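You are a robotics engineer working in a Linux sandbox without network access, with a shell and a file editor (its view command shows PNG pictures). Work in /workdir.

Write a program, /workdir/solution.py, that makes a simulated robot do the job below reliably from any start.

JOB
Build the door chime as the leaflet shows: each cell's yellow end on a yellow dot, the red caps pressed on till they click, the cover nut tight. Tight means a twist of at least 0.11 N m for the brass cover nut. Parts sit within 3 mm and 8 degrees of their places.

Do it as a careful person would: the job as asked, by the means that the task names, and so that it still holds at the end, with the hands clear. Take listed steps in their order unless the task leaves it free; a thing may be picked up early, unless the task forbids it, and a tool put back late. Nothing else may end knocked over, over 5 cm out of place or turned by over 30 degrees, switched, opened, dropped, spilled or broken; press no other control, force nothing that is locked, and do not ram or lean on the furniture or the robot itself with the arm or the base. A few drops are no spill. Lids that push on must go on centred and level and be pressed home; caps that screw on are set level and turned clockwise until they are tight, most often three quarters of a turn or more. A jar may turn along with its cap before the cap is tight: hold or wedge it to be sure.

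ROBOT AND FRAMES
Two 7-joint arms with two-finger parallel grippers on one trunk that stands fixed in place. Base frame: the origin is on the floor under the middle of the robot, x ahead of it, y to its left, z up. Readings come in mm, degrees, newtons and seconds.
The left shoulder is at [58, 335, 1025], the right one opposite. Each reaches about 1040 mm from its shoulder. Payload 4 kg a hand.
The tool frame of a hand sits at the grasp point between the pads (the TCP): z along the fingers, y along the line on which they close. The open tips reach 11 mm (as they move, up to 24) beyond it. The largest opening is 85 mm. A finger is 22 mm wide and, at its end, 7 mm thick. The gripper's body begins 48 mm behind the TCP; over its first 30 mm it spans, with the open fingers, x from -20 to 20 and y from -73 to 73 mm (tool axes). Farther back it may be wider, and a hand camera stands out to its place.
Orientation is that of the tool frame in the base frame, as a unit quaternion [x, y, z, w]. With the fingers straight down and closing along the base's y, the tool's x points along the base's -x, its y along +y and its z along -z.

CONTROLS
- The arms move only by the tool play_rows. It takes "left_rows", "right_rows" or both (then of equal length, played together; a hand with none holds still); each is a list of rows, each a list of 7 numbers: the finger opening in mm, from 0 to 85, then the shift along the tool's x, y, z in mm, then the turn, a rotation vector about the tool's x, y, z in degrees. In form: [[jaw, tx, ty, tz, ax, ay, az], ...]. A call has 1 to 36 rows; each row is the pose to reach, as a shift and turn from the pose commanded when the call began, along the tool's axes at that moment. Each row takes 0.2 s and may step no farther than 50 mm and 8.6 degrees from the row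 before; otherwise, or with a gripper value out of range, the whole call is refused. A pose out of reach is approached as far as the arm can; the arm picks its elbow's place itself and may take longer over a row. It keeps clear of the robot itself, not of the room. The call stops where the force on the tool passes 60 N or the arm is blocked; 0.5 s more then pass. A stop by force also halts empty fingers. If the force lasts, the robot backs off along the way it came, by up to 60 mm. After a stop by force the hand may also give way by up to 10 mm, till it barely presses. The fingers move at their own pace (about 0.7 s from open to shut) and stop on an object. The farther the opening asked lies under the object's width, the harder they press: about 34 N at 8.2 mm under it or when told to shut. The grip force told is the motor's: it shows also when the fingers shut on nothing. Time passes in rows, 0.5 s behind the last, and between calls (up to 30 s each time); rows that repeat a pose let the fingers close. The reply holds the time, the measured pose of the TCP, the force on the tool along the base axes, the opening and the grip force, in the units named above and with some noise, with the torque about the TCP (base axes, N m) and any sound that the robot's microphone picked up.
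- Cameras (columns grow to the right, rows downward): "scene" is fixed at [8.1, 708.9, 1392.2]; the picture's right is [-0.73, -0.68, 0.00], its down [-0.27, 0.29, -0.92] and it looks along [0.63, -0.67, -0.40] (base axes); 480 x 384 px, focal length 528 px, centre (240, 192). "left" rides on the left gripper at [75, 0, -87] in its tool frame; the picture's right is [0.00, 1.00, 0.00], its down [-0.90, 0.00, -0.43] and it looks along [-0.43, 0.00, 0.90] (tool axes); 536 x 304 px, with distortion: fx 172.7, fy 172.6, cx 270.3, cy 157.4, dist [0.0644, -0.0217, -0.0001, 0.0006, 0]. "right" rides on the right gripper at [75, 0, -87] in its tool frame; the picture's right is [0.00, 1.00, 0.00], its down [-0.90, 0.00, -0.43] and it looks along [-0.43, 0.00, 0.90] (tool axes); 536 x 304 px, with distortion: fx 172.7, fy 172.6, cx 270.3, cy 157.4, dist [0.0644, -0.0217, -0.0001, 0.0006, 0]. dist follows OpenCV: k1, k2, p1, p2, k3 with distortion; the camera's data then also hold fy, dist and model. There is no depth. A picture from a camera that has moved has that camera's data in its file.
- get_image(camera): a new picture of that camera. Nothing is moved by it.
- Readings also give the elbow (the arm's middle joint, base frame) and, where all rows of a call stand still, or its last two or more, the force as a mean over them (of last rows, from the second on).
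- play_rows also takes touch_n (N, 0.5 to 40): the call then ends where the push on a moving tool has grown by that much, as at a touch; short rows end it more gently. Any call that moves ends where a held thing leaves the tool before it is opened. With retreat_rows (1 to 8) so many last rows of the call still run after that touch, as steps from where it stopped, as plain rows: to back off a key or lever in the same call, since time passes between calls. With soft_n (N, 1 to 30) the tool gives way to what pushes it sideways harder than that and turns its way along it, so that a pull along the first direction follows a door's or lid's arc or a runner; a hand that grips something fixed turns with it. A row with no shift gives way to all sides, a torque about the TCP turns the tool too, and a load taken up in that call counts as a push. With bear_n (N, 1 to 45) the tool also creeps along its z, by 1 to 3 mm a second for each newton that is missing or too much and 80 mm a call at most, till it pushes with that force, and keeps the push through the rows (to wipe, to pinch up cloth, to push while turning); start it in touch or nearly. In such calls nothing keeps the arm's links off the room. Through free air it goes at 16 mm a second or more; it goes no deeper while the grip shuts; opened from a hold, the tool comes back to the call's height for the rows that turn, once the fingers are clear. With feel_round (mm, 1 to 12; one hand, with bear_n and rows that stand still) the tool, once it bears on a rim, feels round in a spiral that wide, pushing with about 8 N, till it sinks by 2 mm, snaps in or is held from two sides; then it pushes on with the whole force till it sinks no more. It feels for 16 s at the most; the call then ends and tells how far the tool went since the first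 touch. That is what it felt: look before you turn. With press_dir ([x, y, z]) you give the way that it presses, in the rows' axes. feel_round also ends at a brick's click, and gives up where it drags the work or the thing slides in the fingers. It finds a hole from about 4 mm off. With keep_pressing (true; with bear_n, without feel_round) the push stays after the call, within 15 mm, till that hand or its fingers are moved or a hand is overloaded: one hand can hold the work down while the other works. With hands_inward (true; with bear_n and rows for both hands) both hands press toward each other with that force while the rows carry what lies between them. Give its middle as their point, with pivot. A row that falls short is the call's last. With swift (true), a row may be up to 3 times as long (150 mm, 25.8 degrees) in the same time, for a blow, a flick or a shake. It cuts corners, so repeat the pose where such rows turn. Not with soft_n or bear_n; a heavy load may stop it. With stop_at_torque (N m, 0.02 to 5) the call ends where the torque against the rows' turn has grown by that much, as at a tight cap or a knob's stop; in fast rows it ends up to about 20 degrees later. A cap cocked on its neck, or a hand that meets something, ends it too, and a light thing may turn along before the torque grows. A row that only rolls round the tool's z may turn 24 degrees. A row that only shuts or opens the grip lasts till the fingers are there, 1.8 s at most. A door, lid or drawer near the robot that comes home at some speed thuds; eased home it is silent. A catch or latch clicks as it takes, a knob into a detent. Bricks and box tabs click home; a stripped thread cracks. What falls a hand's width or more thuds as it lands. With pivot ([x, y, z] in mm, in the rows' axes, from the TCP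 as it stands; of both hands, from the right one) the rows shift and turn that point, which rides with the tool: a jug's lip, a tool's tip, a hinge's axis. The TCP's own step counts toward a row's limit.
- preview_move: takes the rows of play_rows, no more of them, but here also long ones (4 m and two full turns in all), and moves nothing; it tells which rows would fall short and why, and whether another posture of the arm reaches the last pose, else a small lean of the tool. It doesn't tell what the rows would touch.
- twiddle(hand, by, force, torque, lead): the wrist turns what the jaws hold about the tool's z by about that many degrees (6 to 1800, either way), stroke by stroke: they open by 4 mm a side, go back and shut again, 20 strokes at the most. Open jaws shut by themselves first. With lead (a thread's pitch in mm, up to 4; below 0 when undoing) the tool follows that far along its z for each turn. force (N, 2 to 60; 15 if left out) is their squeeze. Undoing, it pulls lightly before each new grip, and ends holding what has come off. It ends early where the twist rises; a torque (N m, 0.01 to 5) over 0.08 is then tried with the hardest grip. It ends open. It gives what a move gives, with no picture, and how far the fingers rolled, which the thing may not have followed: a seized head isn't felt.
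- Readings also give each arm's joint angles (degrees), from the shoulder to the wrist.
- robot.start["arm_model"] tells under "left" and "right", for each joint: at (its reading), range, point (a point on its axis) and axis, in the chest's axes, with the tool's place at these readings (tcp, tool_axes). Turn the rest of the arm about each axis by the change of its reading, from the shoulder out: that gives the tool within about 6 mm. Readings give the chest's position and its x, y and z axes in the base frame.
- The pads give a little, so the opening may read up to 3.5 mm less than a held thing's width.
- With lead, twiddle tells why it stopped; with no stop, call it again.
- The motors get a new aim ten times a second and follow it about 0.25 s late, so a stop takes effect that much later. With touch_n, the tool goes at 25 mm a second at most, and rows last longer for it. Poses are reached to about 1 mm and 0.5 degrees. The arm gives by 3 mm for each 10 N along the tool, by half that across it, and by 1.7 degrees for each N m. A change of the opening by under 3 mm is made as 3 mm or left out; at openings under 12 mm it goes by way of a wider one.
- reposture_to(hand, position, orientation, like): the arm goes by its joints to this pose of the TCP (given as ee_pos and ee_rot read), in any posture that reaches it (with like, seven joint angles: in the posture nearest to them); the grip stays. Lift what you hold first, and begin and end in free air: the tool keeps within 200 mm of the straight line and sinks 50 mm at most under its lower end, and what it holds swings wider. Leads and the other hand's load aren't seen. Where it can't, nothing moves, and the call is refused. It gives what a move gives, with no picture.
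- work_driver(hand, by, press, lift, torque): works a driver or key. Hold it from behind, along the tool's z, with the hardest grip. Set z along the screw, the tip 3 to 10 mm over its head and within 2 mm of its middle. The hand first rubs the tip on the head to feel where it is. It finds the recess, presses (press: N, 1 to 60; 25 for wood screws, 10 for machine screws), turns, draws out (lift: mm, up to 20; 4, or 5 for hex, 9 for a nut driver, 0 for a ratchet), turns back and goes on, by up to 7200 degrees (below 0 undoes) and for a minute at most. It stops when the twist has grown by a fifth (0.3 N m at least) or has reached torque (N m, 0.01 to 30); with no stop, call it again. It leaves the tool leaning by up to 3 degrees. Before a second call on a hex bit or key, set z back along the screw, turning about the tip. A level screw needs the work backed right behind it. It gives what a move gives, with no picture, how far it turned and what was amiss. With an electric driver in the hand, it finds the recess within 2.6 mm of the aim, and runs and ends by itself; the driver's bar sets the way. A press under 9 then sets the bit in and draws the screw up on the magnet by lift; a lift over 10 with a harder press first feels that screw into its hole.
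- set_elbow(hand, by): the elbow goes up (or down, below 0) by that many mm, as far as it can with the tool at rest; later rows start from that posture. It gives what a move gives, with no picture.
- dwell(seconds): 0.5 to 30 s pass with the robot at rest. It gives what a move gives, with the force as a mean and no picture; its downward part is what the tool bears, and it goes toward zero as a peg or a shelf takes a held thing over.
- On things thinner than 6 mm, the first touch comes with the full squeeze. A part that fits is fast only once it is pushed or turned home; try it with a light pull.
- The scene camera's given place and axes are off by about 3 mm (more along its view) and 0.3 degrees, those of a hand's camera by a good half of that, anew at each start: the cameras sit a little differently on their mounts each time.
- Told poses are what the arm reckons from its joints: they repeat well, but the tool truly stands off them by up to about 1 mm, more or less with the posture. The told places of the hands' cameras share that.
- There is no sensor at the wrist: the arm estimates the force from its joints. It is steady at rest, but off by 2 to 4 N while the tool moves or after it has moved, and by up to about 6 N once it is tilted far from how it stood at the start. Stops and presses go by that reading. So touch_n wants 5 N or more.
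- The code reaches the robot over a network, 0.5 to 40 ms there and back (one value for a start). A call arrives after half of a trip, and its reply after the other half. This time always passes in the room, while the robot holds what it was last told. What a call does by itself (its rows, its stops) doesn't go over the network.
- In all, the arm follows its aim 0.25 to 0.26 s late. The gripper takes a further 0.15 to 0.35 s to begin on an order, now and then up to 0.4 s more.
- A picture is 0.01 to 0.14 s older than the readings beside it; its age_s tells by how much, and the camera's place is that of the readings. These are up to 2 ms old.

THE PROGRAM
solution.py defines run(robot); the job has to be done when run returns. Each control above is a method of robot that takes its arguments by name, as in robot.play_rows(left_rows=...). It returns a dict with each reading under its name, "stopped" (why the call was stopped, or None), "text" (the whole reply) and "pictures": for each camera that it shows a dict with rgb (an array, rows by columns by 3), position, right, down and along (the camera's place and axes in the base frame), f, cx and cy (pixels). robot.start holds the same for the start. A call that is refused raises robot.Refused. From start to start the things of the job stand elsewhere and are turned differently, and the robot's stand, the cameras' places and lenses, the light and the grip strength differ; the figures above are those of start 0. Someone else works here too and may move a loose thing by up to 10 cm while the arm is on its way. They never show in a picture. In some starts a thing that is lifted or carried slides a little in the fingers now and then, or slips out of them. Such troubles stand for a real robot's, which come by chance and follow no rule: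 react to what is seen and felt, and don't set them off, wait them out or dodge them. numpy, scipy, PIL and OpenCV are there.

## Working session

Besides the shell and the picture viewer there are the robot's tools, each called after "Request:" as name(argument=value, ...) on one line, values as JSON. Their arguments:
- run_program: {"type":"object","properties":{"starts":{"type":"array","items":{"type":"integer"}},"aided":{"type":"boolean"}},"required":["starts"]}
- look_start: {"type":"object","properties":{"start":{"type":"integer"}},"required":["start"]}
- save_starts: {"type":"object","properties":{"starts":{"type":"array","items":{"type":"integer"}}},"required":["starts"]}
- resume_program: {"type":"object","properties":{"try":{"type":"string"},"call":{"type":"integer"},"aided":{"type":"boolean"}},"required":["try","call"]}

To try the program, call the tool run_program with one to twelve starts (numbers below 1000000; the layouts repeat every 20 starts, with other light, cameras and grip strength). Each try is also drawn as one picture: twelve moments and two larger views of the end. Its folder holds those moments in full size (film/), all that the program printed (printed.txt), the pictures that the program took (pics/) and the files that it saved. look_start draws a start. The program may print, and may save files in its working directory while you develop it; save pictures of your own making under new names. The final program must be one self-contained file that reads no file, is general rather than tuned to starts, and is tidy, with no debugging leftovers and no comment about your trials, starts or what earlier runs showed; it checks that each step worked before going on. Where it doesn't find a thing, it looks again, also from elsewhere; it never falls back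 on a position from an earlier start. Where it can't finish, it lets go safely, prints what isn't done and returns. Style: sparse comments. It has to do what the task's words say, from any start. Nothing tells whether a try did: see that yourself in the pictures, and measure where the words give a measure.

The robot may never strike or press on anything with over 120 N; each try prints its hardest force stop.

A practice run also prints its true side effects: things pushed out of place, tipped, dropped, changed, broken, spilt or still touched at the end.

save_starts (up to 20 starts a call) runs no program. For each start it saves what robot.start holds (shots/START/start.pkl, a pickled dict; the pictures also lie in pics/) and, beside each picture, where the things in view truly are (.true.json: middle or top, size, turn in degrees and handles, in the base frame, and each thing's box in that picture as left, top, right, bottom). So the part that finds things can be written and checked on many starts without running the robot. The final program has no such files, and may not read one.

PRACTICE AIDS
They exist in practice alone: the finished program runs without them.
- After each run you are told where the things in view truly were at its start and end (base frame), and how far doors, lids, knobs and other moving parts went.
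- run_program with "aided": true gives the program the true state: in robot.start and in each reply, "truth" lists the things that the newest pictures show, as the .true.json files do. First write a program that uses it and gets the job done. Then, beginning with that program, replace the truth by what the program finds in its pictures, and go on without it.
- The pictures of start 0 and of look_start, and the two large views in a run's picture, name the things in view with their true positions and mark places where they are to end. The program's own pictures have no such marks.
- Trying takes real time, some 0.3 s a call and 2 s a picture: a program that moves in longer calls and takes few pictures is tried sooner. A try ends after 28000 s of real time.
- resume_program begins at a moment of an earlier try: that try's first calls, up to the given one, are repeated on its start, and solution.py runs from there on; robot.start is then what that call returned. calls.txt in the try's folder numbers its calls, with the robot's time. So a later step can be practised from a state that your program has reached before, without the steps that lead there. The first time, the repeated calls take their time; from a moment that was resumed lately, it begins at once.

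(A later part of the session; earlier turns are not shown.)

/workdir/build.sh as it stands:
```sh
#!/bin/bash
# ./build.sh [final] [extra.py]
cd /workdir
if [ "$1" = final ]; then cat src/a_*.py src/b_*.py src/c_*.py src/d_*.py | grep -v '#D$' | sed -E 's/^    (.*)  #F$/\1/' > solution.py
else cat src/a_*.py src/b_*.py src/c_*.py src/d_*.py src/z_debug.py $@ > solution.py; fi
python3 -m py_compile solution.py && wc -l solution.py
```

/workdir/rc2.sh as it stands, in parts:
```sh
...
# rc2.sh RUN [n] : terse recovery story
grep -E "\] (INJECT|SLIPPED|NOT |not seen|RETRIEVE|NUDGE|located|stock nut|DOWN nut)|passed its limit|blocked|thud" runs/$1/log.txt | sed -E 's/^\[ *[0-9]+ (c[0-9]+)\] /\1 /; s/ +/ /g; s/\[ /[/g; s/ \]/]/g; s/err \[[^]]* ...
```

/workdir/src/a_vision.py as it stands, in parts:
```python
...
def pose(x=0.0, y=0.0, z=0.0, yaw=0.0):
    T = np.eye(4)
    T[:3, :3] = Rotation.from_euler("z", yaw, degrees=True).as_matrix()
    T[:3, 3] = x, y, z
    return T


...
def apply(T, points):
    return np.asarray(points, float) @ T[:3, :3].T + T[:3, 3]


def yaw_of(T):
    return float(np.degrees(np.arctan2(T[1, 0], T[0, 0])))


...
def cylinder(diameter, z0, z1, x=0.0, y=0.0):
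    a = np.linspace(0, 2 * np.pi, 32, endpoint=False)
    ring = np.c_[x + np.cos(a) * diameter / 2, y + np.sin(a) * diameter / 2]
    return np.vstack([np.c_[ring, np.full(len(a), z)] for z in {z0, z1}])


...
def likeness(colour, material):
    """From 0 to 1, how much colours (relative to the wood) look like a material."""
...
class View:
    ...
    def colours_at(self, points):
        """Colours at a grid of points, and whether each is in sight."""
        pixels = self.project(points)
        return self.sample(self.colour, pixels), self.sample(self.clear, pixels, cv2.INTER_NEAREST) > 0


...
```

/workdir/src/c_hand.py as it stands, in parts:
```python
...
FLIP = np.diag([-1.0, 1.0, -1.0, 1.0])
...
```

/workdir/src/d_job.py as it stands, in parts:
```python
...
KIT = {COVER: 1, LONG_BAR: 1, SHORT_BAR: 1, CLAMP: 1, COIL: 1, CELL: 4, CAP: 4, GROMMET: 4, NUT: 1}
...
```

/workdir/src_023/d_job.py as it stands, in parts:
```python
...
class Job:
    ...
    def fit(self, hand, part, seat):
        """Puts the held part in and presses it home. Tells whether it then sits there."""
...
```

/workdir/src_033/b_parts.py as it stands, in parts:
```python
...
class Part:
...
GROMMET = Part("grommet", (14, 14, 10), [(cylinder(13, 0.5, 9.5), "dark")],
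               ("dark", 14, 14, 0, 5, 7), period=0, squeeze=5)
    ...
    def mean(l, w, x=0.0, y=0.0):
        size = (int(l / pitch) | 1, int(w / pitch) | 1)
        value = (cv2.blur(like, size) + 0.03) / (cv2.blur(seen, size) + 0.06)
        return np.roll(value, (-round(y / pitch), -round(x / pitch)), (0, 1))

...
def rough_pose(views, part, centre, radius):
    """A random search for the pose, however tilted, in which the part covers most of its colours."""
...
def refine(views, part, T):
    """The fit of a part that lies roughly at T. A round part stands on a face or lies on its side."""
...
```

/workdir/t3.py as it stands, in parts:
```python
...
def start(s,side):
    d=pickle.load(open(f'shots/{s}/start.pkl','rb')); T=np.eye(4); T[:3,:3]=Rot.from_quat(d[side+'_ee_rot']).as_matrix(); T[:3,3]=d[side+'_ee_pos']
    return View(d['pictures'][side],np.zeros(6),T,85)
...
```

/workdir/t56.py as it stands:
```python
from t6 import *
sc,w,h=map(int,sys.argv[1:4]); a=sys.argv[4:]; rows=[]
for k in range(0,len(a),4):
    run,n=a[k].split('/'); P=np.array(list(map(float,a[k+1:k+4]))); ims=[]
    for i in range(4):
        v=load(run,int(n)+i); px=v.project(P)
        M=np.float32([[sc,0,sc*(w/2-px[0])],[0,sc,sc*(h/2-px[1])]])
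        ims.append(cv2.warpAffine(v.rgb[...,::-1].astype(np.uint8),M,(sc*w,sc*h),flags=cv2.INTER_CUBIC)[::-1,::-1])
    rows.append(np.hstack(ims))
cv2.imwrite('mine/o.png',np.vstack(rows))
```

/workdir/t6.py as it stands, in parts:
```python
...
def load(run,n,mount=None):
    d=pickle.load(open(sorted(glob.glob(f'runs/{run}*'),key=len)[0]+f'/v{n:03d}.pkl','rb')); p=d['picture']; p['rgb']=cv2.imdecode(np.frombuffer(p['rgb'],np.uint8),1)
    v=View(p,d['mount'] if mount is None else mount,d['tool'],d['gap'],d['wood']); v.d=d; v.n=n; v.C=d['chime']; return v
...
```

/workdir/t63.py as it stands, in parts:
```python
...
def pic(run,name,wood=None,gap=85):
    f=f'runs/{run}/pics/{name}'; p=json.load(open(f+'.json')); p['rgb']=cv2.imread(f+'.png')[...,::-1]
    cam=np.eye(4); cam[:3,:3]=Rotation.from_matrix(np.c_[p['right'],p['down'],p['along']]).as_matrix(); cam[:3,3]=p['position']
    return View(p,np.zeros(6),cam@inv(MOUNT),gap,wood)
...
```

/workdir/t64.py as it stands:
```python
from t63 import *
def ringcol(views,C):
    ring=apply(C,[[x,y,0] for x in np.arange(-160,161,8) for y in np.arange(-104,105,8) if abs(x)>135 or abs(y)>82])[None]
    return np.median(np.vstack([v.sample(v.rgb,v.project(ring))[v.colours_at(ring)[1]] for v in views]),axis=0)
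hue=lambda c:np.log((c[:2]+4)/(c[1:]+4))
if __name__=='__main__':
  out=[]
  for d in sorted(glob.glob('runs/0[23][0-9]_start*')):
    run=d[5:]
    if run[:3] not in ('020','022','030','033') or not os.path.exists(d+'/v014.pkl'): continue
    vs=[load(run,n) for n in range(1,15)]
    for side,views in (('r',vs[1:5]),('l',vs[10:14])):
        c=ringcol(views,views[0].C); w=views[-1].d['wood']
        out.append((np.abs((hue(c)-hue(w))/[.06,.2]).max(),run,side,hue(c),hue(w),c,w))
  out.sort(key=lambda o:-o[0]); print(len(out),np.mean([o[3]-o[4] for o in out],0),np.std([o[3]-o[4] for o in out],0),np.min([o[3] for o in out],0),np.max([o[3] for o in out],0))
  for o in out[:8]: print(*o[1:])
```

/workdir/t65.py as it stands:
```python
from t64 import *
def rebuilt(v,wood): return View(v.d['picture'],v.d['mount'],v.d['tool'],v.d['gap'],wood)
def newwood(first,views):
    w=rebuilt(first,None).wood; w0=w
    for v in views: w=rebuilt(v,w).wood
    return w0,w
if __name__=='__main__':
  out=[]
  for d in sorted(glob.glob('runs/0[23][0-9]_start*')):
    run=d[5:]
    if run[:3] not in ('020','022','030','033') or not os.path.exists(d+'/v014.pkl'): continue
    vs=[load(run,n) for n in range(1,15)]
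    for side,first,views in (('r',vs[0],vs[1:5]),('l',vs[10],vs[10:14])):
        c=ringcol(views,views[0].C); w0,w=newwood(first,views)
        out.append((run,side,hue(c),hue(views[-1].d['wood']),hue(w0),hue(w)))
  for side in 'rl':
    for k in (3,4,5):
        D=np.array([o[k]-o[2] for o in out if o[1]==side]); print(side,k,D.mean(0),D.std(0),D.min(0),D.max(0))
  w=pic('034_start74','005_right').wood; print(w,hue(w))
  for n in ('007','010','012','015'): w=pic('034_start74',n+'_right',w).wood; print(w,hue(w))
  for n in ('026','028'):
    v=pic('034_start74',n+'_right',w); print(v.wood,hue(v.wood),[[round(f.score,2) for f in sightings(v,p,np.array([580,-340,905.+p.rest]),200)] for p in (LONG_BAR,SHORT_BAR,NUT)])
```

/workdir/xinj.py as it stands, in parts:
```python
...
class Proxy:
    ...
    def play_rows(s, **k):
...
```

Request:
run_program(starts=[74,78,79])

```text
start 74: the program ran to its end; ended at 917 s after 490 calls; force stops 0; side effects: none; picture: runs/035_start74/film.png
truly, at the start (base frame, mm): rubber grommet middle [486.0, -14.0, 910.0], turned 18.0 degrees; green chime cell middle [626.0, 217.0, 917.0], turned -90.0 degrees; rubber grommet middle [485.0, 89.0, 910.0], turned -105.0 degrees; green chime cell middle [626.0, 172.0, 917.0], turned -90.0 degrees; rubber grommet middle [569.0, 224.0, 910.0], turned -31.0 degrees; green chime cell middle [626.0, 127.0, 917.0], turned -90.0 degrees; rubber grommet middle [541.0, 152.0, 910.0], turned -151.0 degrees; green chime cell middle [626.0, 82.0, 917.0], turned -90.0 degrees; long tone bar middle [594.0, -354.0, 919.0], turned -93.0 degrees; short tone bar middle [543.0, -352.0, 919.0], turned -93.0 degrees; blue cell clamp middle [495.0, -349.0, 921.0], turned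 -93.0 degrees; striker coil middle [660.0, -245.0, 920.0], turned 76.0 degrees; brown chime cover middle [783.0, -325.0, 930.0], turned -90.0 degrees; red push cap middle [485.0, 173.0, 911.0], turned 89.0 degrees; red push cap middle [542.0, 109.0, 911.0], turned -93.0 degrees; red push cap middle [505.0, 234.0, 911.0], turned -20.0 degrees
truly, at the end (base frame, mm): green chime cell middle [575.0, -96.0, 923.0], turned 90.0 degrees; green chime cell middle [574.0, -68.0, 924.0], turned -90.0 degrees; green chime cell middle [575.0, -41.0, 923.0], turned 90.0 degrees; green chime cell middle [575.0, -13.0, 923.0], turned -90.0 degrees; long tone bar middle [619.0, -84.0, 931.0], turned -90.0 degrees; short tone bar middle [530.0, -85.0, 931.0], turned -90.0 degrees; blue cell clamp middle [575.0, -54.0, 935.0], turned -90.0 degrees; striker coil middle [575.0, -174.0, 928.0], turned 91.0 degrees; brown chime cover middle [574.0, -85.0, 938.0], turned -90.0 degrees; red push cap middle [530.0, -124.0, 939.0], turned 90.0 degrees; red push cap middle [620.0, -140.0, 939.0], turned -93.0 degrees; red push cap middle [529.0, -44.0, 939.0], turned -20.0 degrees; red push cap middle [619.0, -28.0, 939.0], turned -180.0 degrees; brass cover nut middle [575.0, -142.0, 959.0], turned 119.0 degrees; brass latch bolt middle [518.0, 340.0, 919.0], turned -90.0 degrees; steel thumb nut middle [518.0, 399.0, 912.0], turned -90.0 degrees
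The chime is built.

start 78: the program ran to its end; ended at 915 s after 447 calls; force stops 0; side effects: none; picture: runs/035_start78/film.png
truly, at the start (base frame, mm): rubber grommet middle [400.0, 13.0, 910.0], turned -87.0 degrees; green chime cell middle [527.0, 177.0, 917.0], turned -92.0 degrees; rubber grommet middle [394.0, 144.0, 910.0], turned 92.0 degrees; green chime cell middle [525.0, 132.0, 917.0], turned -92.0 degrees; rubber grommet middle [458.0, 105.0, 910.0], turned 32.0 degrees; green chime cell middle [524.0, 87.0, 917.0], turned -92.0 degrees; rubber grommet middle [412.0, 85.0, 910.0], turned 66.0 degrees; green chime cell middle [523.0, 42.0, 917.0], turned -92.0 degrees; long tone bar middle [486.0, -401.0, 919.0], turned -102.0 degrees; short tone bar middle [436.0, -391.0, 919.0], turned -102.0 degrees; blue cell clamp middle [389.0, -381.0, 921.0], turned -102.0 degrees; striker coil middle [567.0, -345.0, 920.0], turned 0.0 degrees; brown chime cover middle [673.0, -381.0, 930.0], turned -95.0 degrees; red push cap middle [415.0, 178.0, 911.0], turned -149.0 degrees; red push cap middle [456.0, 139.0, 911.0], turned -8.0 degrees; red push cap middle [374.0, -182.0, 911.0], turned -1.0 degrees
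truly, at the end (base frame, mm): rubber grommet middle [400.0, 13.0, 910.0], turned -87.0 degrees; green chime cell middle [473.0, -91.0, 923.0], turned 90.0 degrees; rubber grommet middle [394.0, 144.0, 910.0], turned 92.0 degrees; green chime cell middle [473.0, -147.0, 923.0], turned 90.0 degrees; rubber grommet middle [458.0, 105.0, 910.0], turned 32.0 degrees; green chime cell middle [473.0, -63.0, 923.0], turned -90.0 degrees; rubber grommet middle [415.0, 84.0, 910.0], turned 65.0 degrees; green chime cell middle [473.0, -118.0, 923.0], turned -90.0 degrees; long tone bar middle [486.0, -401.0, 919.0], turned -102.0 degrees; short tone bar middle [436.0, -391.0, 919.0], turned -102.0 degrees; blue cell clamp middle [473.0, -104.0, 935.0], turned -90.0 degrees; striker coil middle [365.0, 81.0, 919.0], turned -167.0 degrees; brown chime cover middle [673.0, -381.0, 930.0], turned -95.0 degrees; red push cap middle [456.0, 139.0, 911.0], turned -8.0 degrees; red push cap middle [374.0, -182.0, 911.0], turned -1.0 degrees; brass cover nut middle [545.0, -280.0, 912.0], turned 14.0 degrees
truly, parts that move: guide book drawer slides from 0 (shut) to 275 (open) mm: 0 at the start, 0 to 0 on the way, 0 at the end
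Stopped: a coil lies where it cannot be got at. Not done: fit 1 x cover, fit 1 x long bar, fit 1 x short bar, fit 1 x coil, fit 4 x cap, fit 4 x grommet, fit 1 x nut, tighten the nut.

start 79: the program ran to its end; ended at 906 s after 489 calls; force stops 0; side effects: none; picture: runs/035_start79/film.png
truly, at the start (base frame, mm): rubber grommet middle [447.0, 211.0, 910.0], turned -157.0 degrees; green chime cell middle [526.0, 318.0, 917.0], turned -90.0 degrees; rubber grommet middle [407.0, 197.0, 910.0], turned -7.0 degrees; green chime cell middle [526.0, 273.0, 917.0], turned -90.0 degrees; rubber grommet middle [450.0, 299.0, 910.0], turned -105.0 degrees; green chime cell middle [526.0, 228.0, 917.0], turned -90.0 degrees; rubber grommet middle [462.0, 179.0, 910.0], turned 79.0 degrees; green chime cell middle [526.0, 183.0, 917.0], turned -90.0 degrees; long tone bar middle [503.0, -235.0, 919.0], turned -90.0 degrees; short tone bar middle [452.0, -235.0, 919.0], turned -90.0 degrees; blue cell clamp middle [404.0, -235.0, 921.0], turned -90.0 degrees; striker coil middle [561.0, -152.0, 920.0], turned -153.0 degrees; brown chime cover middle [678.0, -224.0, 930.0], turned -95.0 degrees; red push cap middle [412.0, 279.0, 911.0], turned 134.0 degrees; red push cap middle [367.0, 59.0, 911.0], turned 57.0 degrees; red push cap middle [384.0, 146.0, 911.0], turned -10.0 degrees
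truly, at the end (base frame, mm): green chime cell middle [474.0, 5.0, 923.0], turned 90.0 degrees; green chime cell middle [473.0, 34.0, 923.0], turned -90.0 degrees; green chime cell middle [474.0, 89.0, 923.0], turned -90.0 degrees; green chime cell middle [474.0, 62.0, 923.0], turned 90.0 degrees; long tone bar middle [519.0, 18.0, 931.0], turned -90.0 degrees; short tone bar middle [428.0, 18.0, 931.0], turned -90.0 degrees; blue cell clamp middle [473.0, 48.0, 935.0], turned -90.0 degrees; striker coil middle [474.0, -72.0, 928.0], turned -90.0 degrees; brown chime cover middle [473.0, 18.0, 938.0], turned -90.0 degrees; red push cap middle [428.0, 58.0, 939.0], turned 134.0 degrees; red push cap middle [518.0, 74.0, 939.0], turned 60.0 degrees; red push cap middle [519.0, -38.0, 939.0], turned -10.0 degrees; red push cap middle [428.0, -22.0, 939.0], turned -161.0 degrees; brass cover nut middle [474.0, -40.0, 959.0], turned -160.0 degrees; bar rest middle [453.0, -235.0, 911.0], turned -90.0 degrees; black lock cover middle [503.0, 490.0, 920.0], turned -90.0 degrees
The chime is built.
```

```bash
cd /workdir && cat mine/t66.txt; grep -E "\] (SLIPPED|RETRIEVE|NUDGE|release|resting|PUT BACK)|leant|blocked|thud" runs/035_start78/log.txt | sed -E 's/ +/ /g' | cut -c1-150 | head -40
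```

```text
cover old weakest [0.   0.81 0.97] mean 1.51 extra [0 0 0] margin 0.00
cover new weakest [0.   0.81 1.06] mean 1.52 extra [0 0 0] margin 0.00
long bar old weakest [0.61 0.72 0.72] mean 1.32 extra [0.61 0.86 0.97] margin 0.12
long bar new weakest [0.61 0.61 0.61] mean 1.23 extra [0.5  0.75 0.86] margin 0.10
short bar old weakest [0.49 0.61 0.61] mean 1.43 extra [0 0 0] margin 0.49
short bar new weakest [0.49 0.61 0.61] mean 1.33 extra [0 0 0] margin 0.49
clamp old weakest [0.81 1.62 1.81] mean 1.98 extra [0.   0.   0.81] margin 0.00
clamp new weakest [0.81 1.81 1.81] mean 1.98 extra [0.   0.   0.64] margin 0.17
coil old weakest [0.57 0.97 0.97] mean 1.49 extra [0 0 0] margin 0.57
coil new weakest [0.57 0.97 0.97] mean 1.48 extra [0 0 0] margin 0.57
cell old weakest [0.   0.49 0.81] mean 1.70 extra [0.81 0.81 0.81] margin 0.00
cell new weakest [0.   0.   0.49] mean 1.65 extra [0.81 0.81 0.81] margin 0.00
cap old weakest [0.   1.   1.13] mean 1.66 extra [0 0 0] margin 0.00
cap new weakest [0. 0. 1.] mean 1.62 extra [0 0 0] margin 0.00
grommet old weakest [0. 1. 2.] mean 1.94 extra [0.   0.   0.49] margin 0.00
grommet new weakest [0. 0. 1.] mean 1.85 extra [0.   0.   0.49] margin 0.00
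nut old weakest [0.64 0.81 0.81] mean 2.30 extra [0 0 0] margin 0.64
nut new weakest [0.64 0.81 0.81] mean 2.18 extra [0 0 0] margin 0.64
[]
[ 384 c168] SLIPPED coil
[ 405 c176] resting 13.14 79.12 4.2 0.23 False 120.0
[ 405 c176] RETRIEVE coil 30.81 62 3.0 8.5 13.04 2.6 73.0 [ 69.65 29.77 11.69 -5.28 -7.4 108.79]
[ 443 c191] resting 12.41 77.68 4.78 0.3 False 159.41
[ 443 c191] RETRIEVE coil 49.84 30 7.34 17.0 23.25 15.32 0.0 [68.02 29.11 10.7 1.54 -8.78 19.86]
[ 462 c197] release 57.2 13.48 [-152.99 -27.85 41.92] 114.41 0.34
[ 462 c197] PUT BACK
[ 492 c209] resting 0.47 93.74 0.42 0.26 True 0.0
[ 492 c209] RETRIEVE coil 8.05 62 3.0 5.5 -7.94 3.95 73.0 [-176.88 -33.27 0.52 -0.51 -0.76 112.26]
[ 510 c215] release 51.66 17.7 [-225. -75.84 35.34] 231.47 58.17
[ 510 c215] PUT BACK
[ 557 c229] resting -0.11 93.18 -0.54 0.25 True 0.0
[ 557 c229] RETRIEVE coil 1.3 62 3.0 4.0 -3.94 5.31 73.0 [-218.85 -106.82 0.08 -0.6 -1.05 120.24]
[ 570 c235] release 52.92 17.65 [-225. -75.86 30.89] 231.47 58.05
[ 570 c235] PUT BACK
[ 613 c249] resting 1.21 89.45 1.2 0.31 True 0.0
[ 614 c249] RETRIEVE coil 0.31 62 3.0 4.0 -3.78 4.64 73.0 [-217.33 -108.15 2.08 -1.7 -1.8 93.18]
[ 627 c255] release 52.16 17.48 [-225. -75.51 29.86] 231.44 58.0
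[ 627 c255] PUT BACK
[ 675 c270] resting -0.92 89.31 0.48 0.28 True 0.0
[ 675 c270] RETRIEVE coil 0.28 62 3.0 4.0 -3.79 4.68 73.0 [-228.61 -91.8 -0.09 -0.71 -0.68 87.09]
[ 687 c276] release 52.17 17.48 [-225. -75.77 30.87] 231.46 58.02
[ 687 c276] PUT BACK
[ 731 c290] resting 0.03 87.06 -0.75 0.29 True 0.0
[ 731 c290] RETRIEVE coil 0.61 62 3.0 4.0 -3.92 5.25 73.0 [-221.55 -107.04 0.28 -1.02 -1.21 99.71]
[ 745 c296] release 51.37 17.62 [-225. -75.98 30.44] 231.48 58.1
[ 745 c296] PUT BACK
[ 789 c310] resting 1.02 87.14 -0.31 0.3 True 0.0
[ 789 c310] RETRIEVE coil 0.39 62 3.0 4.0 -3.92 5.23 73.0 [-231.62 -107.18 1.29 -0.46 -0.43 86.15]
[ 802 c316] release 51.34 17.62 [-225. -75.86 30.76] 231.47 58.15
[ 802 c316] PUT BACK
[ 844 c331] resting -0.5 89.36 -0.45 0.24 True 0.0
[ 844 c331] RETRIEVE coil 0.27 62 3.0 4.0 -3.79 4.67 73.0 [-227.52 -100.74 0.33 0.64 0.68 92.72]
[ 857 c337] release 51.27 17.48 [-225. -75.88 30.44] 231.47 58.25
[ 857 c337] PUT BACK
[ 900 c352] resting -0.11 86.63 -0.64 0.28 True 0.0
[ 900 c352] RETRIEVE coil 0.4 62 3.0 4.0 -3.95 5.36 73.0 [-228.09 -107.86 0.03 -0.92 -0.97 93.19]
[ 912 c358] release 53.29 17.66 [-225. -75.21 30.46] 231.41 58.09
[ 912 c358] PUT BACK
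[ 954 c372] resting -0.1 87.59 -0.55 0.27 True 0.0
```

```bash
cd /workdir && python3 - <<'E'
from t65 import *
R=pickle.load(open('mine/t66.pkl','rb'))
for run,a,b,_,_ in R:
    bad=[(p.name,round((a[p.name]+[(0,0)]*4)[n-1][1],1),round((b[p.name]+[(0,0)]*4)[n-1][1],1)) for p,n in KIT.items() if (b[p.name]+[(0,0)]*4)[n-1][1]<0.6*(a[p.name]+[(0,0)]*4)[n-1][1]+0.01]
    if bad:
        f,l=load(run,1),load(run,11); print(run,bad,hue(f.d['wood']),hue(rebuilt(f,None).wood),hue(load(run,12).d['wood']),hue(rebuilt(l,None).wood))
E
awk '/c229\]/,/c242\]/' runs/035_start78/log.txt | sed -E 's/ +/ /g; s/err \[[^]]*\] //; s/^\[ *[0-9]+ //' | cut -c1-190
```

```text
020_start20 [('cover', 0, 0), ('cell', 0, 0), ('cap', 0, 0), ('grommet', 0, 0)] [0.27 0.59] [0.3  0.73] [0.27 0.59] [0.3  0.64]
020_start25 [('grommet', 2.0, 1.0)] [0.34 0.75] [0.38 1.  ] [0.37 0.77] [0.39 0.93]
022_start36 [('grommet', 2.0, 1.0)] [0.29 0.72] [0.32 0.88] [0.31 0.73] [0.31 0.78]
022_start39 [('cap', 1.8, 0)] [0.3  0.71] [0.32 0.82] [0.26 0.74] [0.27 0.92]
022_start40 [('short bar', 1.3, 0.7)] [0.28 0.67] [0.32 0.88] [0.3  0.79] [0.31 0.9 ]
030_start44 [('cell', 1.1, 0)] [0.33 0.64] [0.36 0.84] [0.29 0.78] [0.33 0.97]
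030_start48 [('grommet', 2.0, 1.0)] [0.25 0.7 ] [0.29 0.86] [0.29 0.79] [0.29 0.88]
030_start55 [('cap', 1.8, 1.0), ('grommet', 1.0, 0)] [0.31 0.72] [0.34 0.9 ] [0.3  0.77] [0.32 0.91]
c229] view 45 right stray coil
c229] located coil 0.11 0.51 137 [365.61 83.94 919.39] 93.18
c229] resting -0.11 93.18 -0.54 0.25 True 0.0
c229] RETRIEVE coil 1.3 62 3.0 4.0 -3.94 5.31 73.0 [-218.85 -106.82 0.08 -0.6 -1.05 120.24]
c230] r at [-224.53 -74.05 115.8 ] yaw -0 tilt 0.4 F [ 0.9 -0.4 -0.2] gap 85.0 0.0 j 44 34 -14 66 8 81 123 spl 34 FOLLOW 
c231] r at [-213.73 -114.56 72.4 ] yaw 31 tilt 15.0 F [ 1.6 -1.6 -0.7] gap 69.8 0.1 j 45 23 -20 94 21 53 137 spl 45 
c232] r at [-214.73 -115.26 54. ] yaw 31 tilt 15.0 F [ 1.2 -0.3 0.1] gap 69.8 0.1 j 45 24 -20 96 22 50 136 spl 46 
c233] r at [-215.13 -114.46 24.4 ] yaw 31 tilt 15.0 F [-0.6 -1.2 -0.3] gap 69.8 0.1 j 47 26 -17 99 23 46 135 spl 43 {'touch_n': 7} 
c234] r at [-215.13 -114.56 24.5 ] yaw 31 tilt 15.0 F [-0.7 -1. 0.1] gap 62.0 31.4 j 47 26 -17 99 23 46 135 spl 44 
c235] r at [-215.03 -114.56 36.9 ] yaw 31 tilt 14.9 F [ 0.6 -1.7 -0.8] gap 62.0 31.2 j 46 26 -18 98 22 48 136 spl 44 
c235] release 52.92 17.65 [-225. -75.86 30.89] 231.47 58.05
c235] PUT BACK
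c236] r at [-223.03 -83.15 69.3 ] yaw -136 tilt 3.0 F [ 1.6 -0.4 -1.7] gap 62.0 31.3 j 61 36 18 70 -11 78 0 spl -35 
c237] r at [-223.93 -74.55 50.4 ] yaw -180 tilt 58.0 F [-0.4 -0.3 -1.9] gap 62.0 31.6 j 102 37 32 110 64 42 -129 spl -89 
c238] r at [-224.93 -75.55 37.2 ] yaw -180 tilt 58.2 F [-1.1 -2.3 0.4] gap 62.0 31.4 j 99 38 28 110 67 43 -133 spl -80 {'touch_n': 7} stopped in row 7 (right hand): TOUCH
c239] r at [-224.13 -74.95 37.2 ] yaw 180 tilt 58.2 F [-0.4 -1. -0.8] gap 74.1 0.0 j 99 38 28 110 67 44 -133 spl -81 
c240] r at [-224.43 -74.55 86.8 ] yaw 180 tilt 58.0 F [-0.4 -0.9 -0.9] gap 74.1 0.0 j 98 32 27 107 63 48 -124 spl -67 
c241] r at [-209.23 -58.96 115.4 ] yaw 90 tilt 0.1 F [ 1.5 -1.3 0.3] gap 84.6 0.1 j 59 33 19 67 -10 82 -131 spl -35 
c242] view 46 right stray coil
```

```bash
cd /workdir && python3 t56.py 5 70 60 035_start78/42 365 84 919 035_start78/46 365 84 919 035_start78/50 378 93 919; grep -E "located coil" runs/035_start78/log.txt | cut -c1-90 | head -8
```

```text
[ 405 c176] located coil 0.28 0.36 101 [ 501.66 -202.58  932.64] 79.12
[ 443 c191] located coil 0.3 0.37 103 [ 500.81 -200.69  931.91] 77.68
[ 492 c209] located coil 0.2 0.5 133 [439.22  41.94 919.97] 93.74
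[ 557 c229] located coil 0.11 0.51 137 [365.61  83.94 919.39] 93.18
[ 613 c249] located coil 0.12 0.47 128 [364.38  82.75 920.71] 89.45
[ 675 c270] located coil 0.1 0.43 115 [380.77  93.7  918.58] 89.31
[ 730 c290] located coil 0.12 0.43 116 [365.45  86.77 919.53] 87.06
[ 789 c310] located coil 0.11 0.49 131 [365.38  96.64 920.52] 87.14
```

View /workdir/mine/o.png

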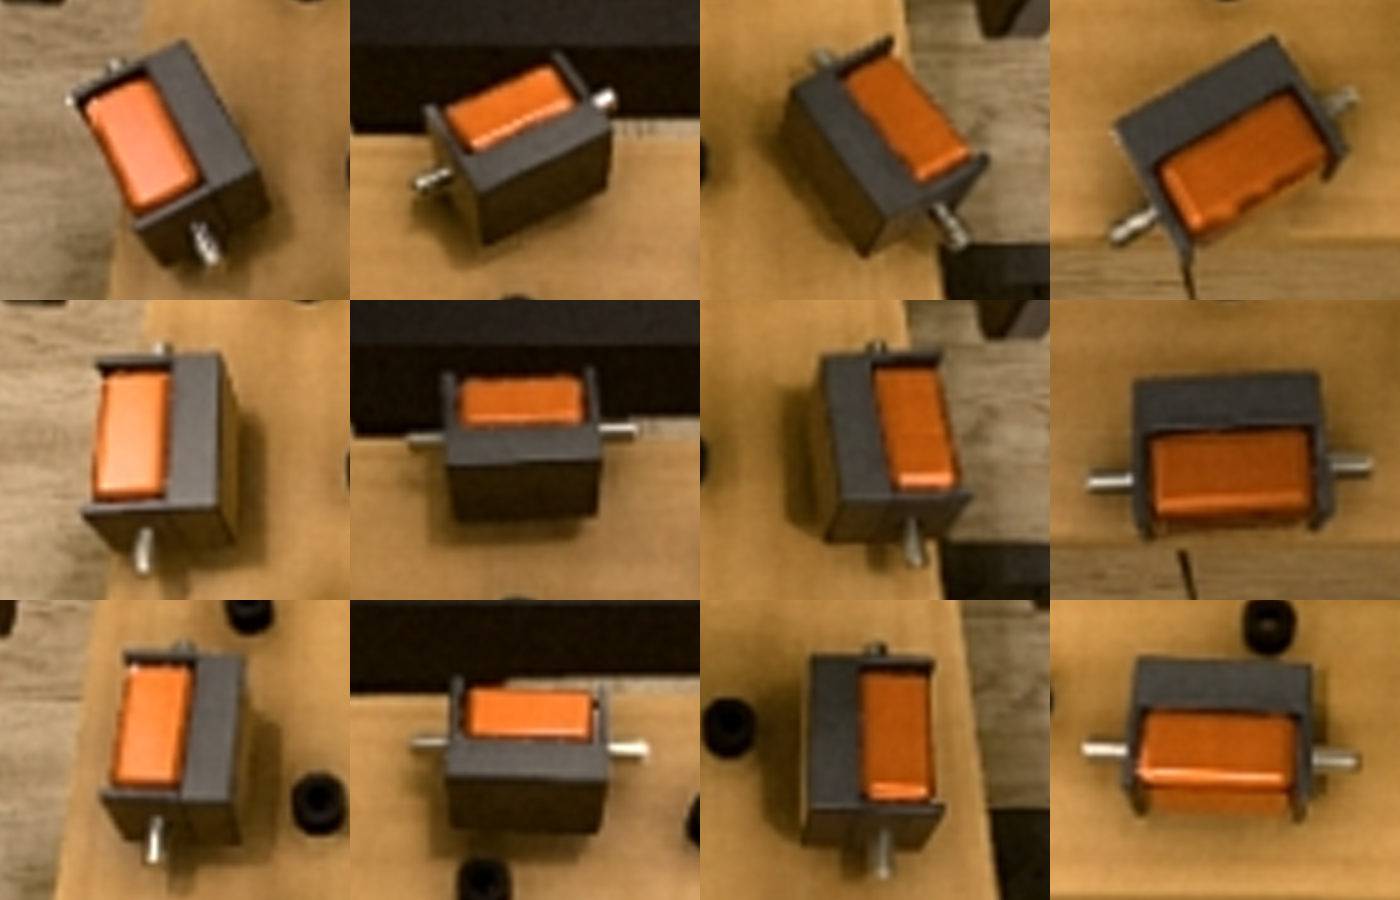

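```bash
cd /workdir && sed -n 229,242p runs/035_start78/calls.txt | tr '\n' ';'; cat > solution.py <<'E'
import numpy as np
def run(robot):
    for cam in ('right', 'left'): robot.get_image(camera=cam)
    r = robot.play_rows(right_rows=[[74, 0, 0, 0, 0, 0, 0]] * 2); print(r['text'][:600])
    robot.get_image(camera='right')
E
```

```text
229 425.5 s get_image;230 429.0 s set_elbow;231 431.9 s play_rows;232 432.7 s play_rows;233 435.2 s play_rows;234 437.2 s play_rows;235 438.1 s play_rows;236 444.8 s play_rows;237 449.9 s play_rows;238 451.9 s play_rows;239 453.6 s play_rows;240 454.6 s play_rows;241 459.7 s play_rows;242 459.7 s get_image;
```

Request:
resume_program(try="035_start78", call=238, aided=true)

```text
start 78: the program ran to its end; ended at 454 s after 4 calls; force stops 0; side effects: none; picture: runs/036_start78/film.png
truly, at the start (base frame, mm): rubber grommet middle [400.0, 13.0, 910.0], turned -87.0 degrees; green chime cell middle [527.0, 177.0, 917.0], turned -92.0 degrees; rubber grommet middle [394.0, 144.0, 910.0], turned 92.0 degrees; green chime cell middle [525.0, 132.0, 917.0], turned -92.0 degrees; rubber grommet middle [458.0, 105.0, 910.0], turned 32.0 degrees; green chime cell middle [524.0, 87.0, 917.0], turned -92.0 degrees; rubber grommet middle [412.0, 85.0, 910.0], turned 66.0 degrees; green chime cell middle [523.0, 42.0, 917.0], turned -92.0 degrees; long tone bar middle [486.0, -401.0, 919.0], turned -102.0 degrees; short tone bar middle [436.0, -391.0, 919.0], turned -102.0 degrees; blue cell clamp middle [389.0, -381.0, 921.0], turned -102.0 degrees; striker coil middle [567.0, -345.0, 920.0], turned 0.0 degrees; brown chime cover middle [673.0, -381.0, 930.0], turned -95.0 degrees; red push cap middle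 [415.0, 178.0, 911.0], turned -149.0 degrees; red push cap middle [456.0, 139.0, 911.0], turned -8.0 degrees; red push cap middle [374.0, -182.0, 911.0], turned -1.0 degrees
truly, at the end (base frame, mm): rubber grommet middle [400.0, 13.0, 910.0], turned -87.0 degrees; green chime cell middle [473.0, -91.0, 923.0], turned 90.0 degrees; rubber grommet middle [394.0, 144.0, 910.0], turned 92.0 degrees; green chime cell middle [473.0, -147.0, 923.0], turned 90.0 degrees; rubber grommet middle [458.0, 105.0, 910.0], turned 32.0 degrees; green chime cell middle [473.0, -63.0, 923.0], turned -90.0 degrees; rubber grommet middle [413.0, 83.0, 910.0], turned 66.0 degrees; green chime cell middle [473.0, -118.0, 923.0], turned -90.0 degrees; blue cell clamp middle [473.0, -104.0, 935.0], turned -90.0 degrees; striker coil middle [368.0, 84.0, 919.0], turned -171.0 degrees; brown chime cover middle [673.0, -381.0, 930.0], turned -95.0 degrees; red push cap middle [415.0, 178.0, 911.0], turned -149.0 degrees; red push cap middle [456.0, 139.0, 911.0], turned -8.0 degrees; red push cap middle [392.0, 244.0, 911.0], turned -39.0 degrees; brass cover nut middle [545.0, -280.0, 912.0], turned 14.0 degrees; cell rest middle [525.0, 110.0, 909.0], turned -92.0 degrees
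time_s: 453.5
left_ee_pos: [400.4, 294.7, 1105.9]
left_ee_rot: [-0.202, 0.979, 0.001, 0.001]
left_ft_force: [-0.9, -0.1, 1.6]
left_mean force: [-0.89, -0.02, 1.56]
left_moment: [0.1, -0.19, -0.08]
left_opening: 0.0
left_grasp_force: 25.8
left_joint angles: [0.0, 4.2, -6.4, 91.2, 0.6, 84.7, 150.3]
left_elbow: [90.0, 335.1, 1443.9]
right_ee_pos: [397.7, 89.1, 941.7]
right_ee_rot: [0.874, -0.002, 0.486, 0.003]
right_ft_force: [-2.0, 0.5, -1.1]
right_mean force: [-2.01, 0.63, -0.79]
right_moment: [0.19, -0.02, 0.14]
right_opening: 74.1
right_grasp_force: 0.1
right_joint angles: [99.1, 38.4, 28.2,
```

```bash
cd /workdir && ./build.sh && ls runs/036_start78/pics | tail -12 && python3 - <<'E'
import cv2, numpy as np, glob
fs=sorted(glob.glob('/workdir/runs/036_start78/pics/*.png'))[-3:]; print(fs)
ims=[cv2.imread(f)[::-1,::-1] for f in fs]
cv2.imwrite('/workdir/mine/o.png', np.hstack([cv2.resize(i,(536,304)) for i in ims]))
E
```

```text
1696 solution.py
277_right.json
277_right.png
278_left.json
278_left.png
280_right.json
280_right.png
['/workdir/runs/036_start78/pics/277_right.png', '/workdir/runs/036_start78/pics/278_left.png', '/workdir/runs/036_start78/pics/280_right.png']
```

View /workdir/mine/o.png

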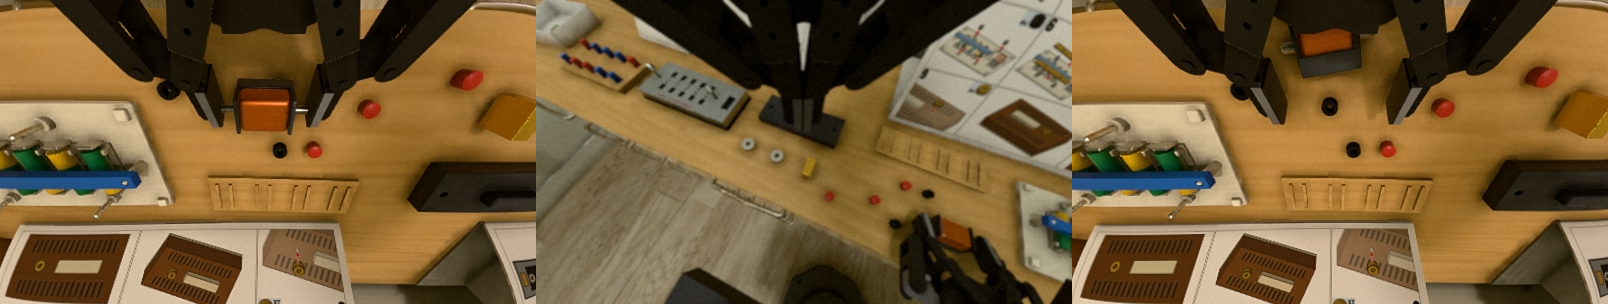

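```bash
cd /workdir && grep -E "\] stock (grommet|cap)" runs/035_start78/log.txt runs/033_start58/log.txt | cut -c1-260; sed -n 256,292p runs/034_start78/calls.txt | awk '{printf "%s %s %s; ", $1,$2,substr($4,1,5)}'; python3 - <<'E'
from t63 import *
run='034_start78'; w=pic(run,'003_right').wood
for names,c in ((('264','266','268','271'),[460,70,905]),(('286','288','290','293'),[425,20,905]),(('307','309','311','313'),[425,40,905]),(('329','332','334','336'),[425,65,905]),(('352','354','356','358'),[425,65,905])):
    vs=[pic(run,n+'_right',w) for n in names]
    T,cov=rough_pose(vs,GROMMET,np.array(c,float),45); fit=refine(vs,GROMMET,T)
    print(names[0],round(cov,2),round(fit.score,2),apply(fit.pose,[0,0,5]),'axis',fit.pose[:3,2])
E
```

```text
runs/035_start78/log.txt:[ 121 c46] stock cap [([416.0, 180.0], [0.8, 0.9]), ([458.0, 140.0], [0.8, 0.9]), ([394.0, 245.0], [0.7, 1.0]), ([374.0, -183.0], [1.0])]
runs/035_start78/log.txt:[ 122 c46] stock grommet [([412.0, 84.0], [1.0, 1.0, 1.0]), ([400.0, 12.0], [1.0, 1.0, 1.0]), ([458.0, 104.0], [1.0, 1.0, 1.0]), ([395.0, 145.0], [1.0, 1.0])]
runs/033_start58/log.txt:[ 148 c46] stock cap [([456.0, 139.0], [0.9, 1.0]), ([414.0, 178.0], [0.9, 1.0]), ([391.0, 243.0], [0.9, 0.9]), ([374.0, -182.0], [1.0, 0.8])]
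runs/033_start58/log.txt:[ 149 c46] stock grommet [([412.0, 84.0], [1.0, 1.0, 1.0]), ([399.0, 13.0], [1.0, 1.0, 1.0]), ([458.0, 105.0], [1.0, 1.0, 1.0]), ([393.0, 144.0], [1.0, 1.0])]
256 427.4 play_; 257 427.4 get_i; 258 434.6 play_; 259 435.3 play_; 260 437.0 play_; 261 438.6 play_; 262 439.5 play_; 263 445.1 play_; 264 446.8 play_; 265 448.0 play_; 266 449.1 play_; 267 450.7 play_; 268 451.4 play_; 269 456.3 play_; 270 456.3 get_i; 271 460.1 play_; 272 460.1 get_i; 273 463.8 play_; 274 463.8 get_i; 275 467.6 play_; 276 467.6 get_i; 277 474.2 play_; 278 477.9 play_; 279 478.6 play_; 280 480.4 play_; 281 481.9 play_; 282 482.8 play_; 283 488.7 play_; 284 490.4 play_; 285 491.7 play_; 286 492.9 play_; 287 494.7 play_; 288 495.4 play_; 289 496.6 set_e; 290 501.7 play_; 291 501.7 get_i; 292 505.5 play_; 264 0.29 1.0 [464.66  72.69 908.71] axis [ 0.34 -0.94 -0.01]
286 0.35 1.0 [443.45  16.21 909.07] axis [-0.46 -0.89  0.  ]
307 0.25 1.0 [432.1   48.69 909.06] axis [ 0.93 -0.36 -0.01]
329 0.33 1.0 [424.58  69.79 908.96] axis [ 0.31 -0.95 -0.  ]
352 0.24 1.0 [430.08  73.45 908.87] axis [ 0.97 -0.24 -0.01]
```

```bash
cd /workdir && cat > solution.py <<'E'
import numpy as np
def run(robot):
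    print([l for l in robot.start['text'].splitlines() if not l.startswith(('left', 'chest'))])
    for cam in ('right', 'left', 'scene'): robot.get_image(camera=cam)
E
```

```text
(no output)
```

Request:
resume_program(try="034_start78", call=266)

```text
start 78: the program ran to its end; ended at 449 s after 3 calls; force stops 0; side effects: ch grommet2 is still touched; ch strap is still touched; picture: runs/037_start78/film.png
truly, at the start (base frame, mm): rubber grommet middle [400.0, 13.0, 910.0], turned -87.0 degrees; green chime cell middle [527.0, 177.0, 917.0], turned -92.0 degrees; rubber grommet middle [394.0, 144.0, 910.0], turned 92.0 degrees; green chime cell middle [525.0, 132.0, 917.0], turned -92.0 degrees; rubber grommet middle [458.0, 105.0, 910.0], turned 32.0 degrees; green chime cell middle [524.0, 87.0, 917.0], turned -92.0 degrees; rubber grommet middle [412.0, 85.0, 910.0], turned 66.0 degrees; green chime cell middle [523.0, 42.0, 917.0], turned -92.0 degrees; long tone bar middle [486.0, -401.0, 919.0], turned -102.0 degrees; short tone bar middle [436.0, -391.0, 919.0], turned -102.0 degrees; blue cell clamp middle [389.0, -381.0, 921.0], turned -102.0 degrees; striker coil middle [567.0, -345.0, 920.0], turned 0.0 degrees; brown chime cover middle [673.0, -381.0, 930.0], turned -95.0 degrees; red push cap middle [415.0, 178.0, 911.0], turned -149.0 degrees; red push cap middle [456.0, 139.0, 911.0], turned -8.0 degrees; red push cap middle [374.0, -182.0, 911.0], turned -1.0 degrees
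truly, at the end (base frame, mm): rubber grommet middle [394.0, 144.0, 910.0], turned 92.0 degrees; rubber grommet middle [421.0, 57.0, 924.0], turned 130.0 degrees; striker coil middle [473.0, -224.0, 928.0], turned -90.0 degrees; brown chime cover middle [673.0, -381.0, 930.0], turned -95.0 degrees; red push cap middle [415.0, 178.0, 911.0], turned -149.0 degrees; red push cap middle [456.0, 139.0, 911.0], turned -8.0 degrees; red push cap middle [392.0, 244.0, 911.0], turned -39.0 degrees; cell rest middle [524.0, 111.0, 909.0], turned -92.0 degrees; chime back plate middle [473.0, -133.0, 935.0], turned -90.0 degrees; brass latch bolt middle [418.0, 290.0, 919.0], turned -90.0 degrees; steel thumb nut middle [418.0, 349.0, 912.0], turned -90.0 degrees; black lock cover middle [503.0, 340.0, 920.0], turned -90.0 degrees; steel thumb nut middle [418.0, 405.0, 912.0], turned -90.0 degrees; door chime leaflet middle [672.0, -20.0, 1038.0], turned -90.0 degrees; key safe door middle [473.0, 554.0, 934.0], turned -90.0 degrees; guide book drawer middle [502.0, 400.0, 787.0], slid to 0.0 (shut 0.0, open 275.0)
truly, parts that move: guide book drawer slides from 0 (shut) to 275 (open) mm: 0 at the start, 0 to 0 on the way, 0 at the end
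['time_s: 449.1', 'right_ee_pos: [425.7, 41.6, 939.0]', 'right_ee_rot: [0.518, 0.709, 0.283, -0.386]', 'right_ft_force: [0.0, -2.5, 3.2]', 'right_moment: [-0.4, 0.06, -0.22]', 'right_opening: 11.3', 'right_grasp_force: 9.8', 'right_joint angles: [10.7, 39.4, -7.1, 102.1, -63.6, 62.6, 135.2]', 'right_elbow: [322.9, -286.1, 1351.0]', "right joints allow a turn about the tool's z of: [320.0, -40.0]", "stopped in row 3 (right hand): the force on the tool changed by as much as was asked; the commanded pose now lies on the row's line, as far along as the tool got"]
```

```bash
cd /workdir && ./build.sh && python3 - <<'E'
from t63 import *
run='034_start79'
names=[f[:-4] for f in sorted(os.listdir(f'runs/{run}/pics')) if f.endswith('.png') and '330'<f<'450']
for n in names:
    v=pic(run,n); print(n,np.round(v.tool[:3,3]).astype(int),round(yaw_of(v.tool@FLIP)),end=' | ')
E
```

```text
1696 solution.py
331_left [463 180 964] 0 | 338_left [ 512   19 1007] 0 | 352_left [448 299 962] 15 | 359_left [ 513   18 1005] 1 | 374_right [ 503 -234  966] -90 | 381_right [ 473   19 1005] -89 | 394_right [ 451 -234  968] -90 | 400_right [ 472   19 1006] -90 | 414_right [367  60 963] 0 | 417_right [ 398   61 1008] 0 | 420_right [ 413   76 1008] -90 | 422_right [ 429   61 1008] -180 | 424_right [ 413   45 1009] 90 | 429_left [383 146 964] 0 | 435_left [ 513   18 1007] 0 | 
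```

```bash
cd /workdir && python3 - <<'E'
import cv2, numpy as np
ims=[cv2.imread(f'/workdir/runs/034_start79/pics/{n}_right.png')[::-1,::-1] for n in ('414','417','422')]
cv2.imwrite('/workdir/mine/o.png', np.hstack(ims))
E
grep -n "get_image" runs/034_start79/calls.txt | awk -F'[: ]' '$1>335 && $1<380 {printf "%s ", $2}'; sed -n 350,366p runs/034_start79/calls.txt | tr '\n' ';'
```

```text
339 352 358 371 374 377 379 350 586.1 s play_rows;351 588.7 s play_rows;352 588.7 s get_image;353 589.5 s play_rows;354 590.4 s play_rows;355 591.9 s play_rows;356 592.8 s play_rows;357 596.6 s play_rows;358 596.6 s get_image;359 597.5 s play_rows;360 598.7 s play_rows;361 599.6 s play_rows;362 600.5 s play_rows;363 602.2 s play_rows;364 602.9 s play_rows;365 604.5 s play_rows;366 605.6 s play_rows;
```

View /workdir/mine/o.png

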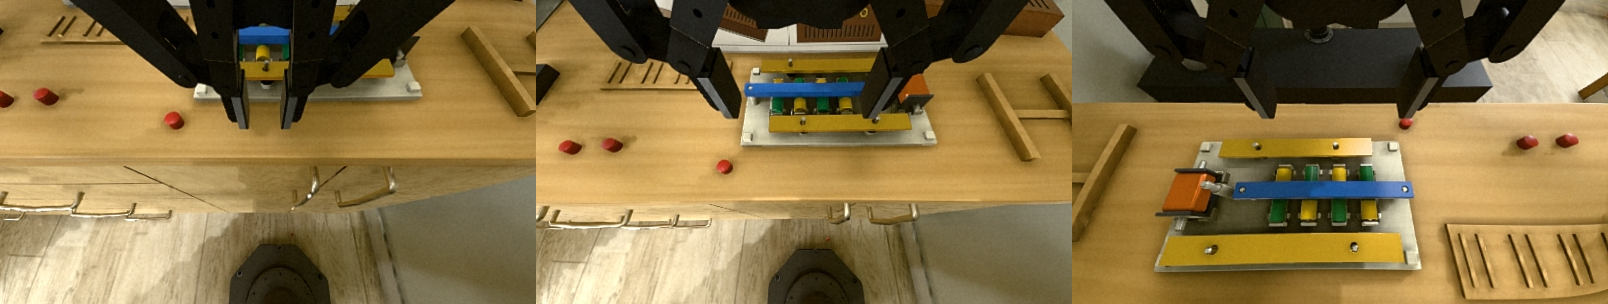

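```bash
cd /workdir && python3 - <<'E'
from t63 import *
run='034_start79'
names=[f[:-4] for f in sorted(os.listdir(f'runs/{run}/pics')) if f.endswith('.png') and '020'<f<'420' and 'scene' not in f]
w={s:pic(run,next(n for n in sorted(os.listdir(f'runs/{run}/pics')) if n>'001' and n.endswith(s+'.png'))[:-4]).wood for s in ('left','right')}
for n in names:
    v=pic(run,n,w[n[4:]],gap=20); c,seen=v.colours_at(cylinder(5,914,914,367,59)[None])
    print(n[:5],*np.round(v.tool[:3,3]).astype(int),round(yaw_of(v.tool@FLIP)),'%.1f'%likeness(c,'red')[seen].mean() if seen.any() else '-',end=' | ')
E
```

```text
021_r 453 16 1035 0 1.0 | 024_r 463 -155 1035 -6 1.0 | 026_r 463 -275 1035 -22 - | 028_r 603 -264 1085 -23 - | 031_r 603 -175 1085 -14 - | 035_l 472 45 1011 0 1.0 | 037_l 473 45 1012 90 1.0 | 040_l 473 44 1012 -180 1.0 | 042_l 473 45 1012 -90 1.0 | 050_l 463 185 1036 10 1.0 | 053_l 463 355 1036 33 - | 055_l 603 435 1076 40 - | 057_l 563 275 1066 23 - | 060_l 525 184 972 0 - | 067_l 512 16 1006 0 - | 084_l 525 229 972 0 - | 093_l 432 15 1007 -180 - | 111_l 526 274 972 0 - | 118_l 512 16 1007 0 - | 137_l 525 318 973 0 - | 146_l 431 17 1007 -180 - | 164_r 404 -234 972 -90 - | 170_r 473 16 1005 -90 1.0 | 184_r 560 -151 982 -63 - | 192_r 501 -88 1020 -2 - | 195_r 516 -73 1021 -91 1.0 | 198_r 531 -88 1020 178 - | 200_r 515 -103 1021 88 - | 213_r 398 -159 1021 -4 1.0 | 216_r 415 -144 1021 -94 - | 218_r 428 -161 1020 176 0.9 | 220_r 413 -175 1020 86 - | 233_r 398 -134 1021 -1 1.0 | 235_r 413 -120 1020 -91 - | 238_r 428 -135 1021 179 0.8 | 240_r 413 -150 1020 89 - | 254_r 414 50 1021 90 0.2 | 256_r 428 65 1021 -180 0.7 | 258_r 413 81 1021 -90 0.0 | 261_r 398 65 1021 0 0.4 | 264_r 374 64 981 -89 0.0 | 271_r 513 17 1018 0 - | 288_l 447 212 963 0 0.0 | 295_l 513 18 1007 0 - | 310_l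 407 198 963 0 0.0 | 317_l 512 19 1006 0 - | 331_l 463 180 964 0 0.0 | 338_l 512 19 1007 0 - | 352_l 448 299 962 15 - | 359_l 513 18 1005 1 - | 374_r 503 -234 966 -90 - | 381_r 473 19 1005 -89 0.0 | 394_r 451 -234 968 -90 - | 400_r 472 19 1006 -90 0.0 | 414_r 367 60 963 0 0.0 | 417_r 398 61 1008 0 0.0 | 
```

```bash
cd /workdir && python3 - <<'E'
import cv2, numpy as np
ims=[cv2.imread(f'/workdir/runs/034_start79/pics/{n}_right.png')[::-1,::-1] for n in ('233','261','264')]
cv2.imwrite('/workdir/mine/o.png', np.hstack(ims))
E
```

```text
(no output)
```

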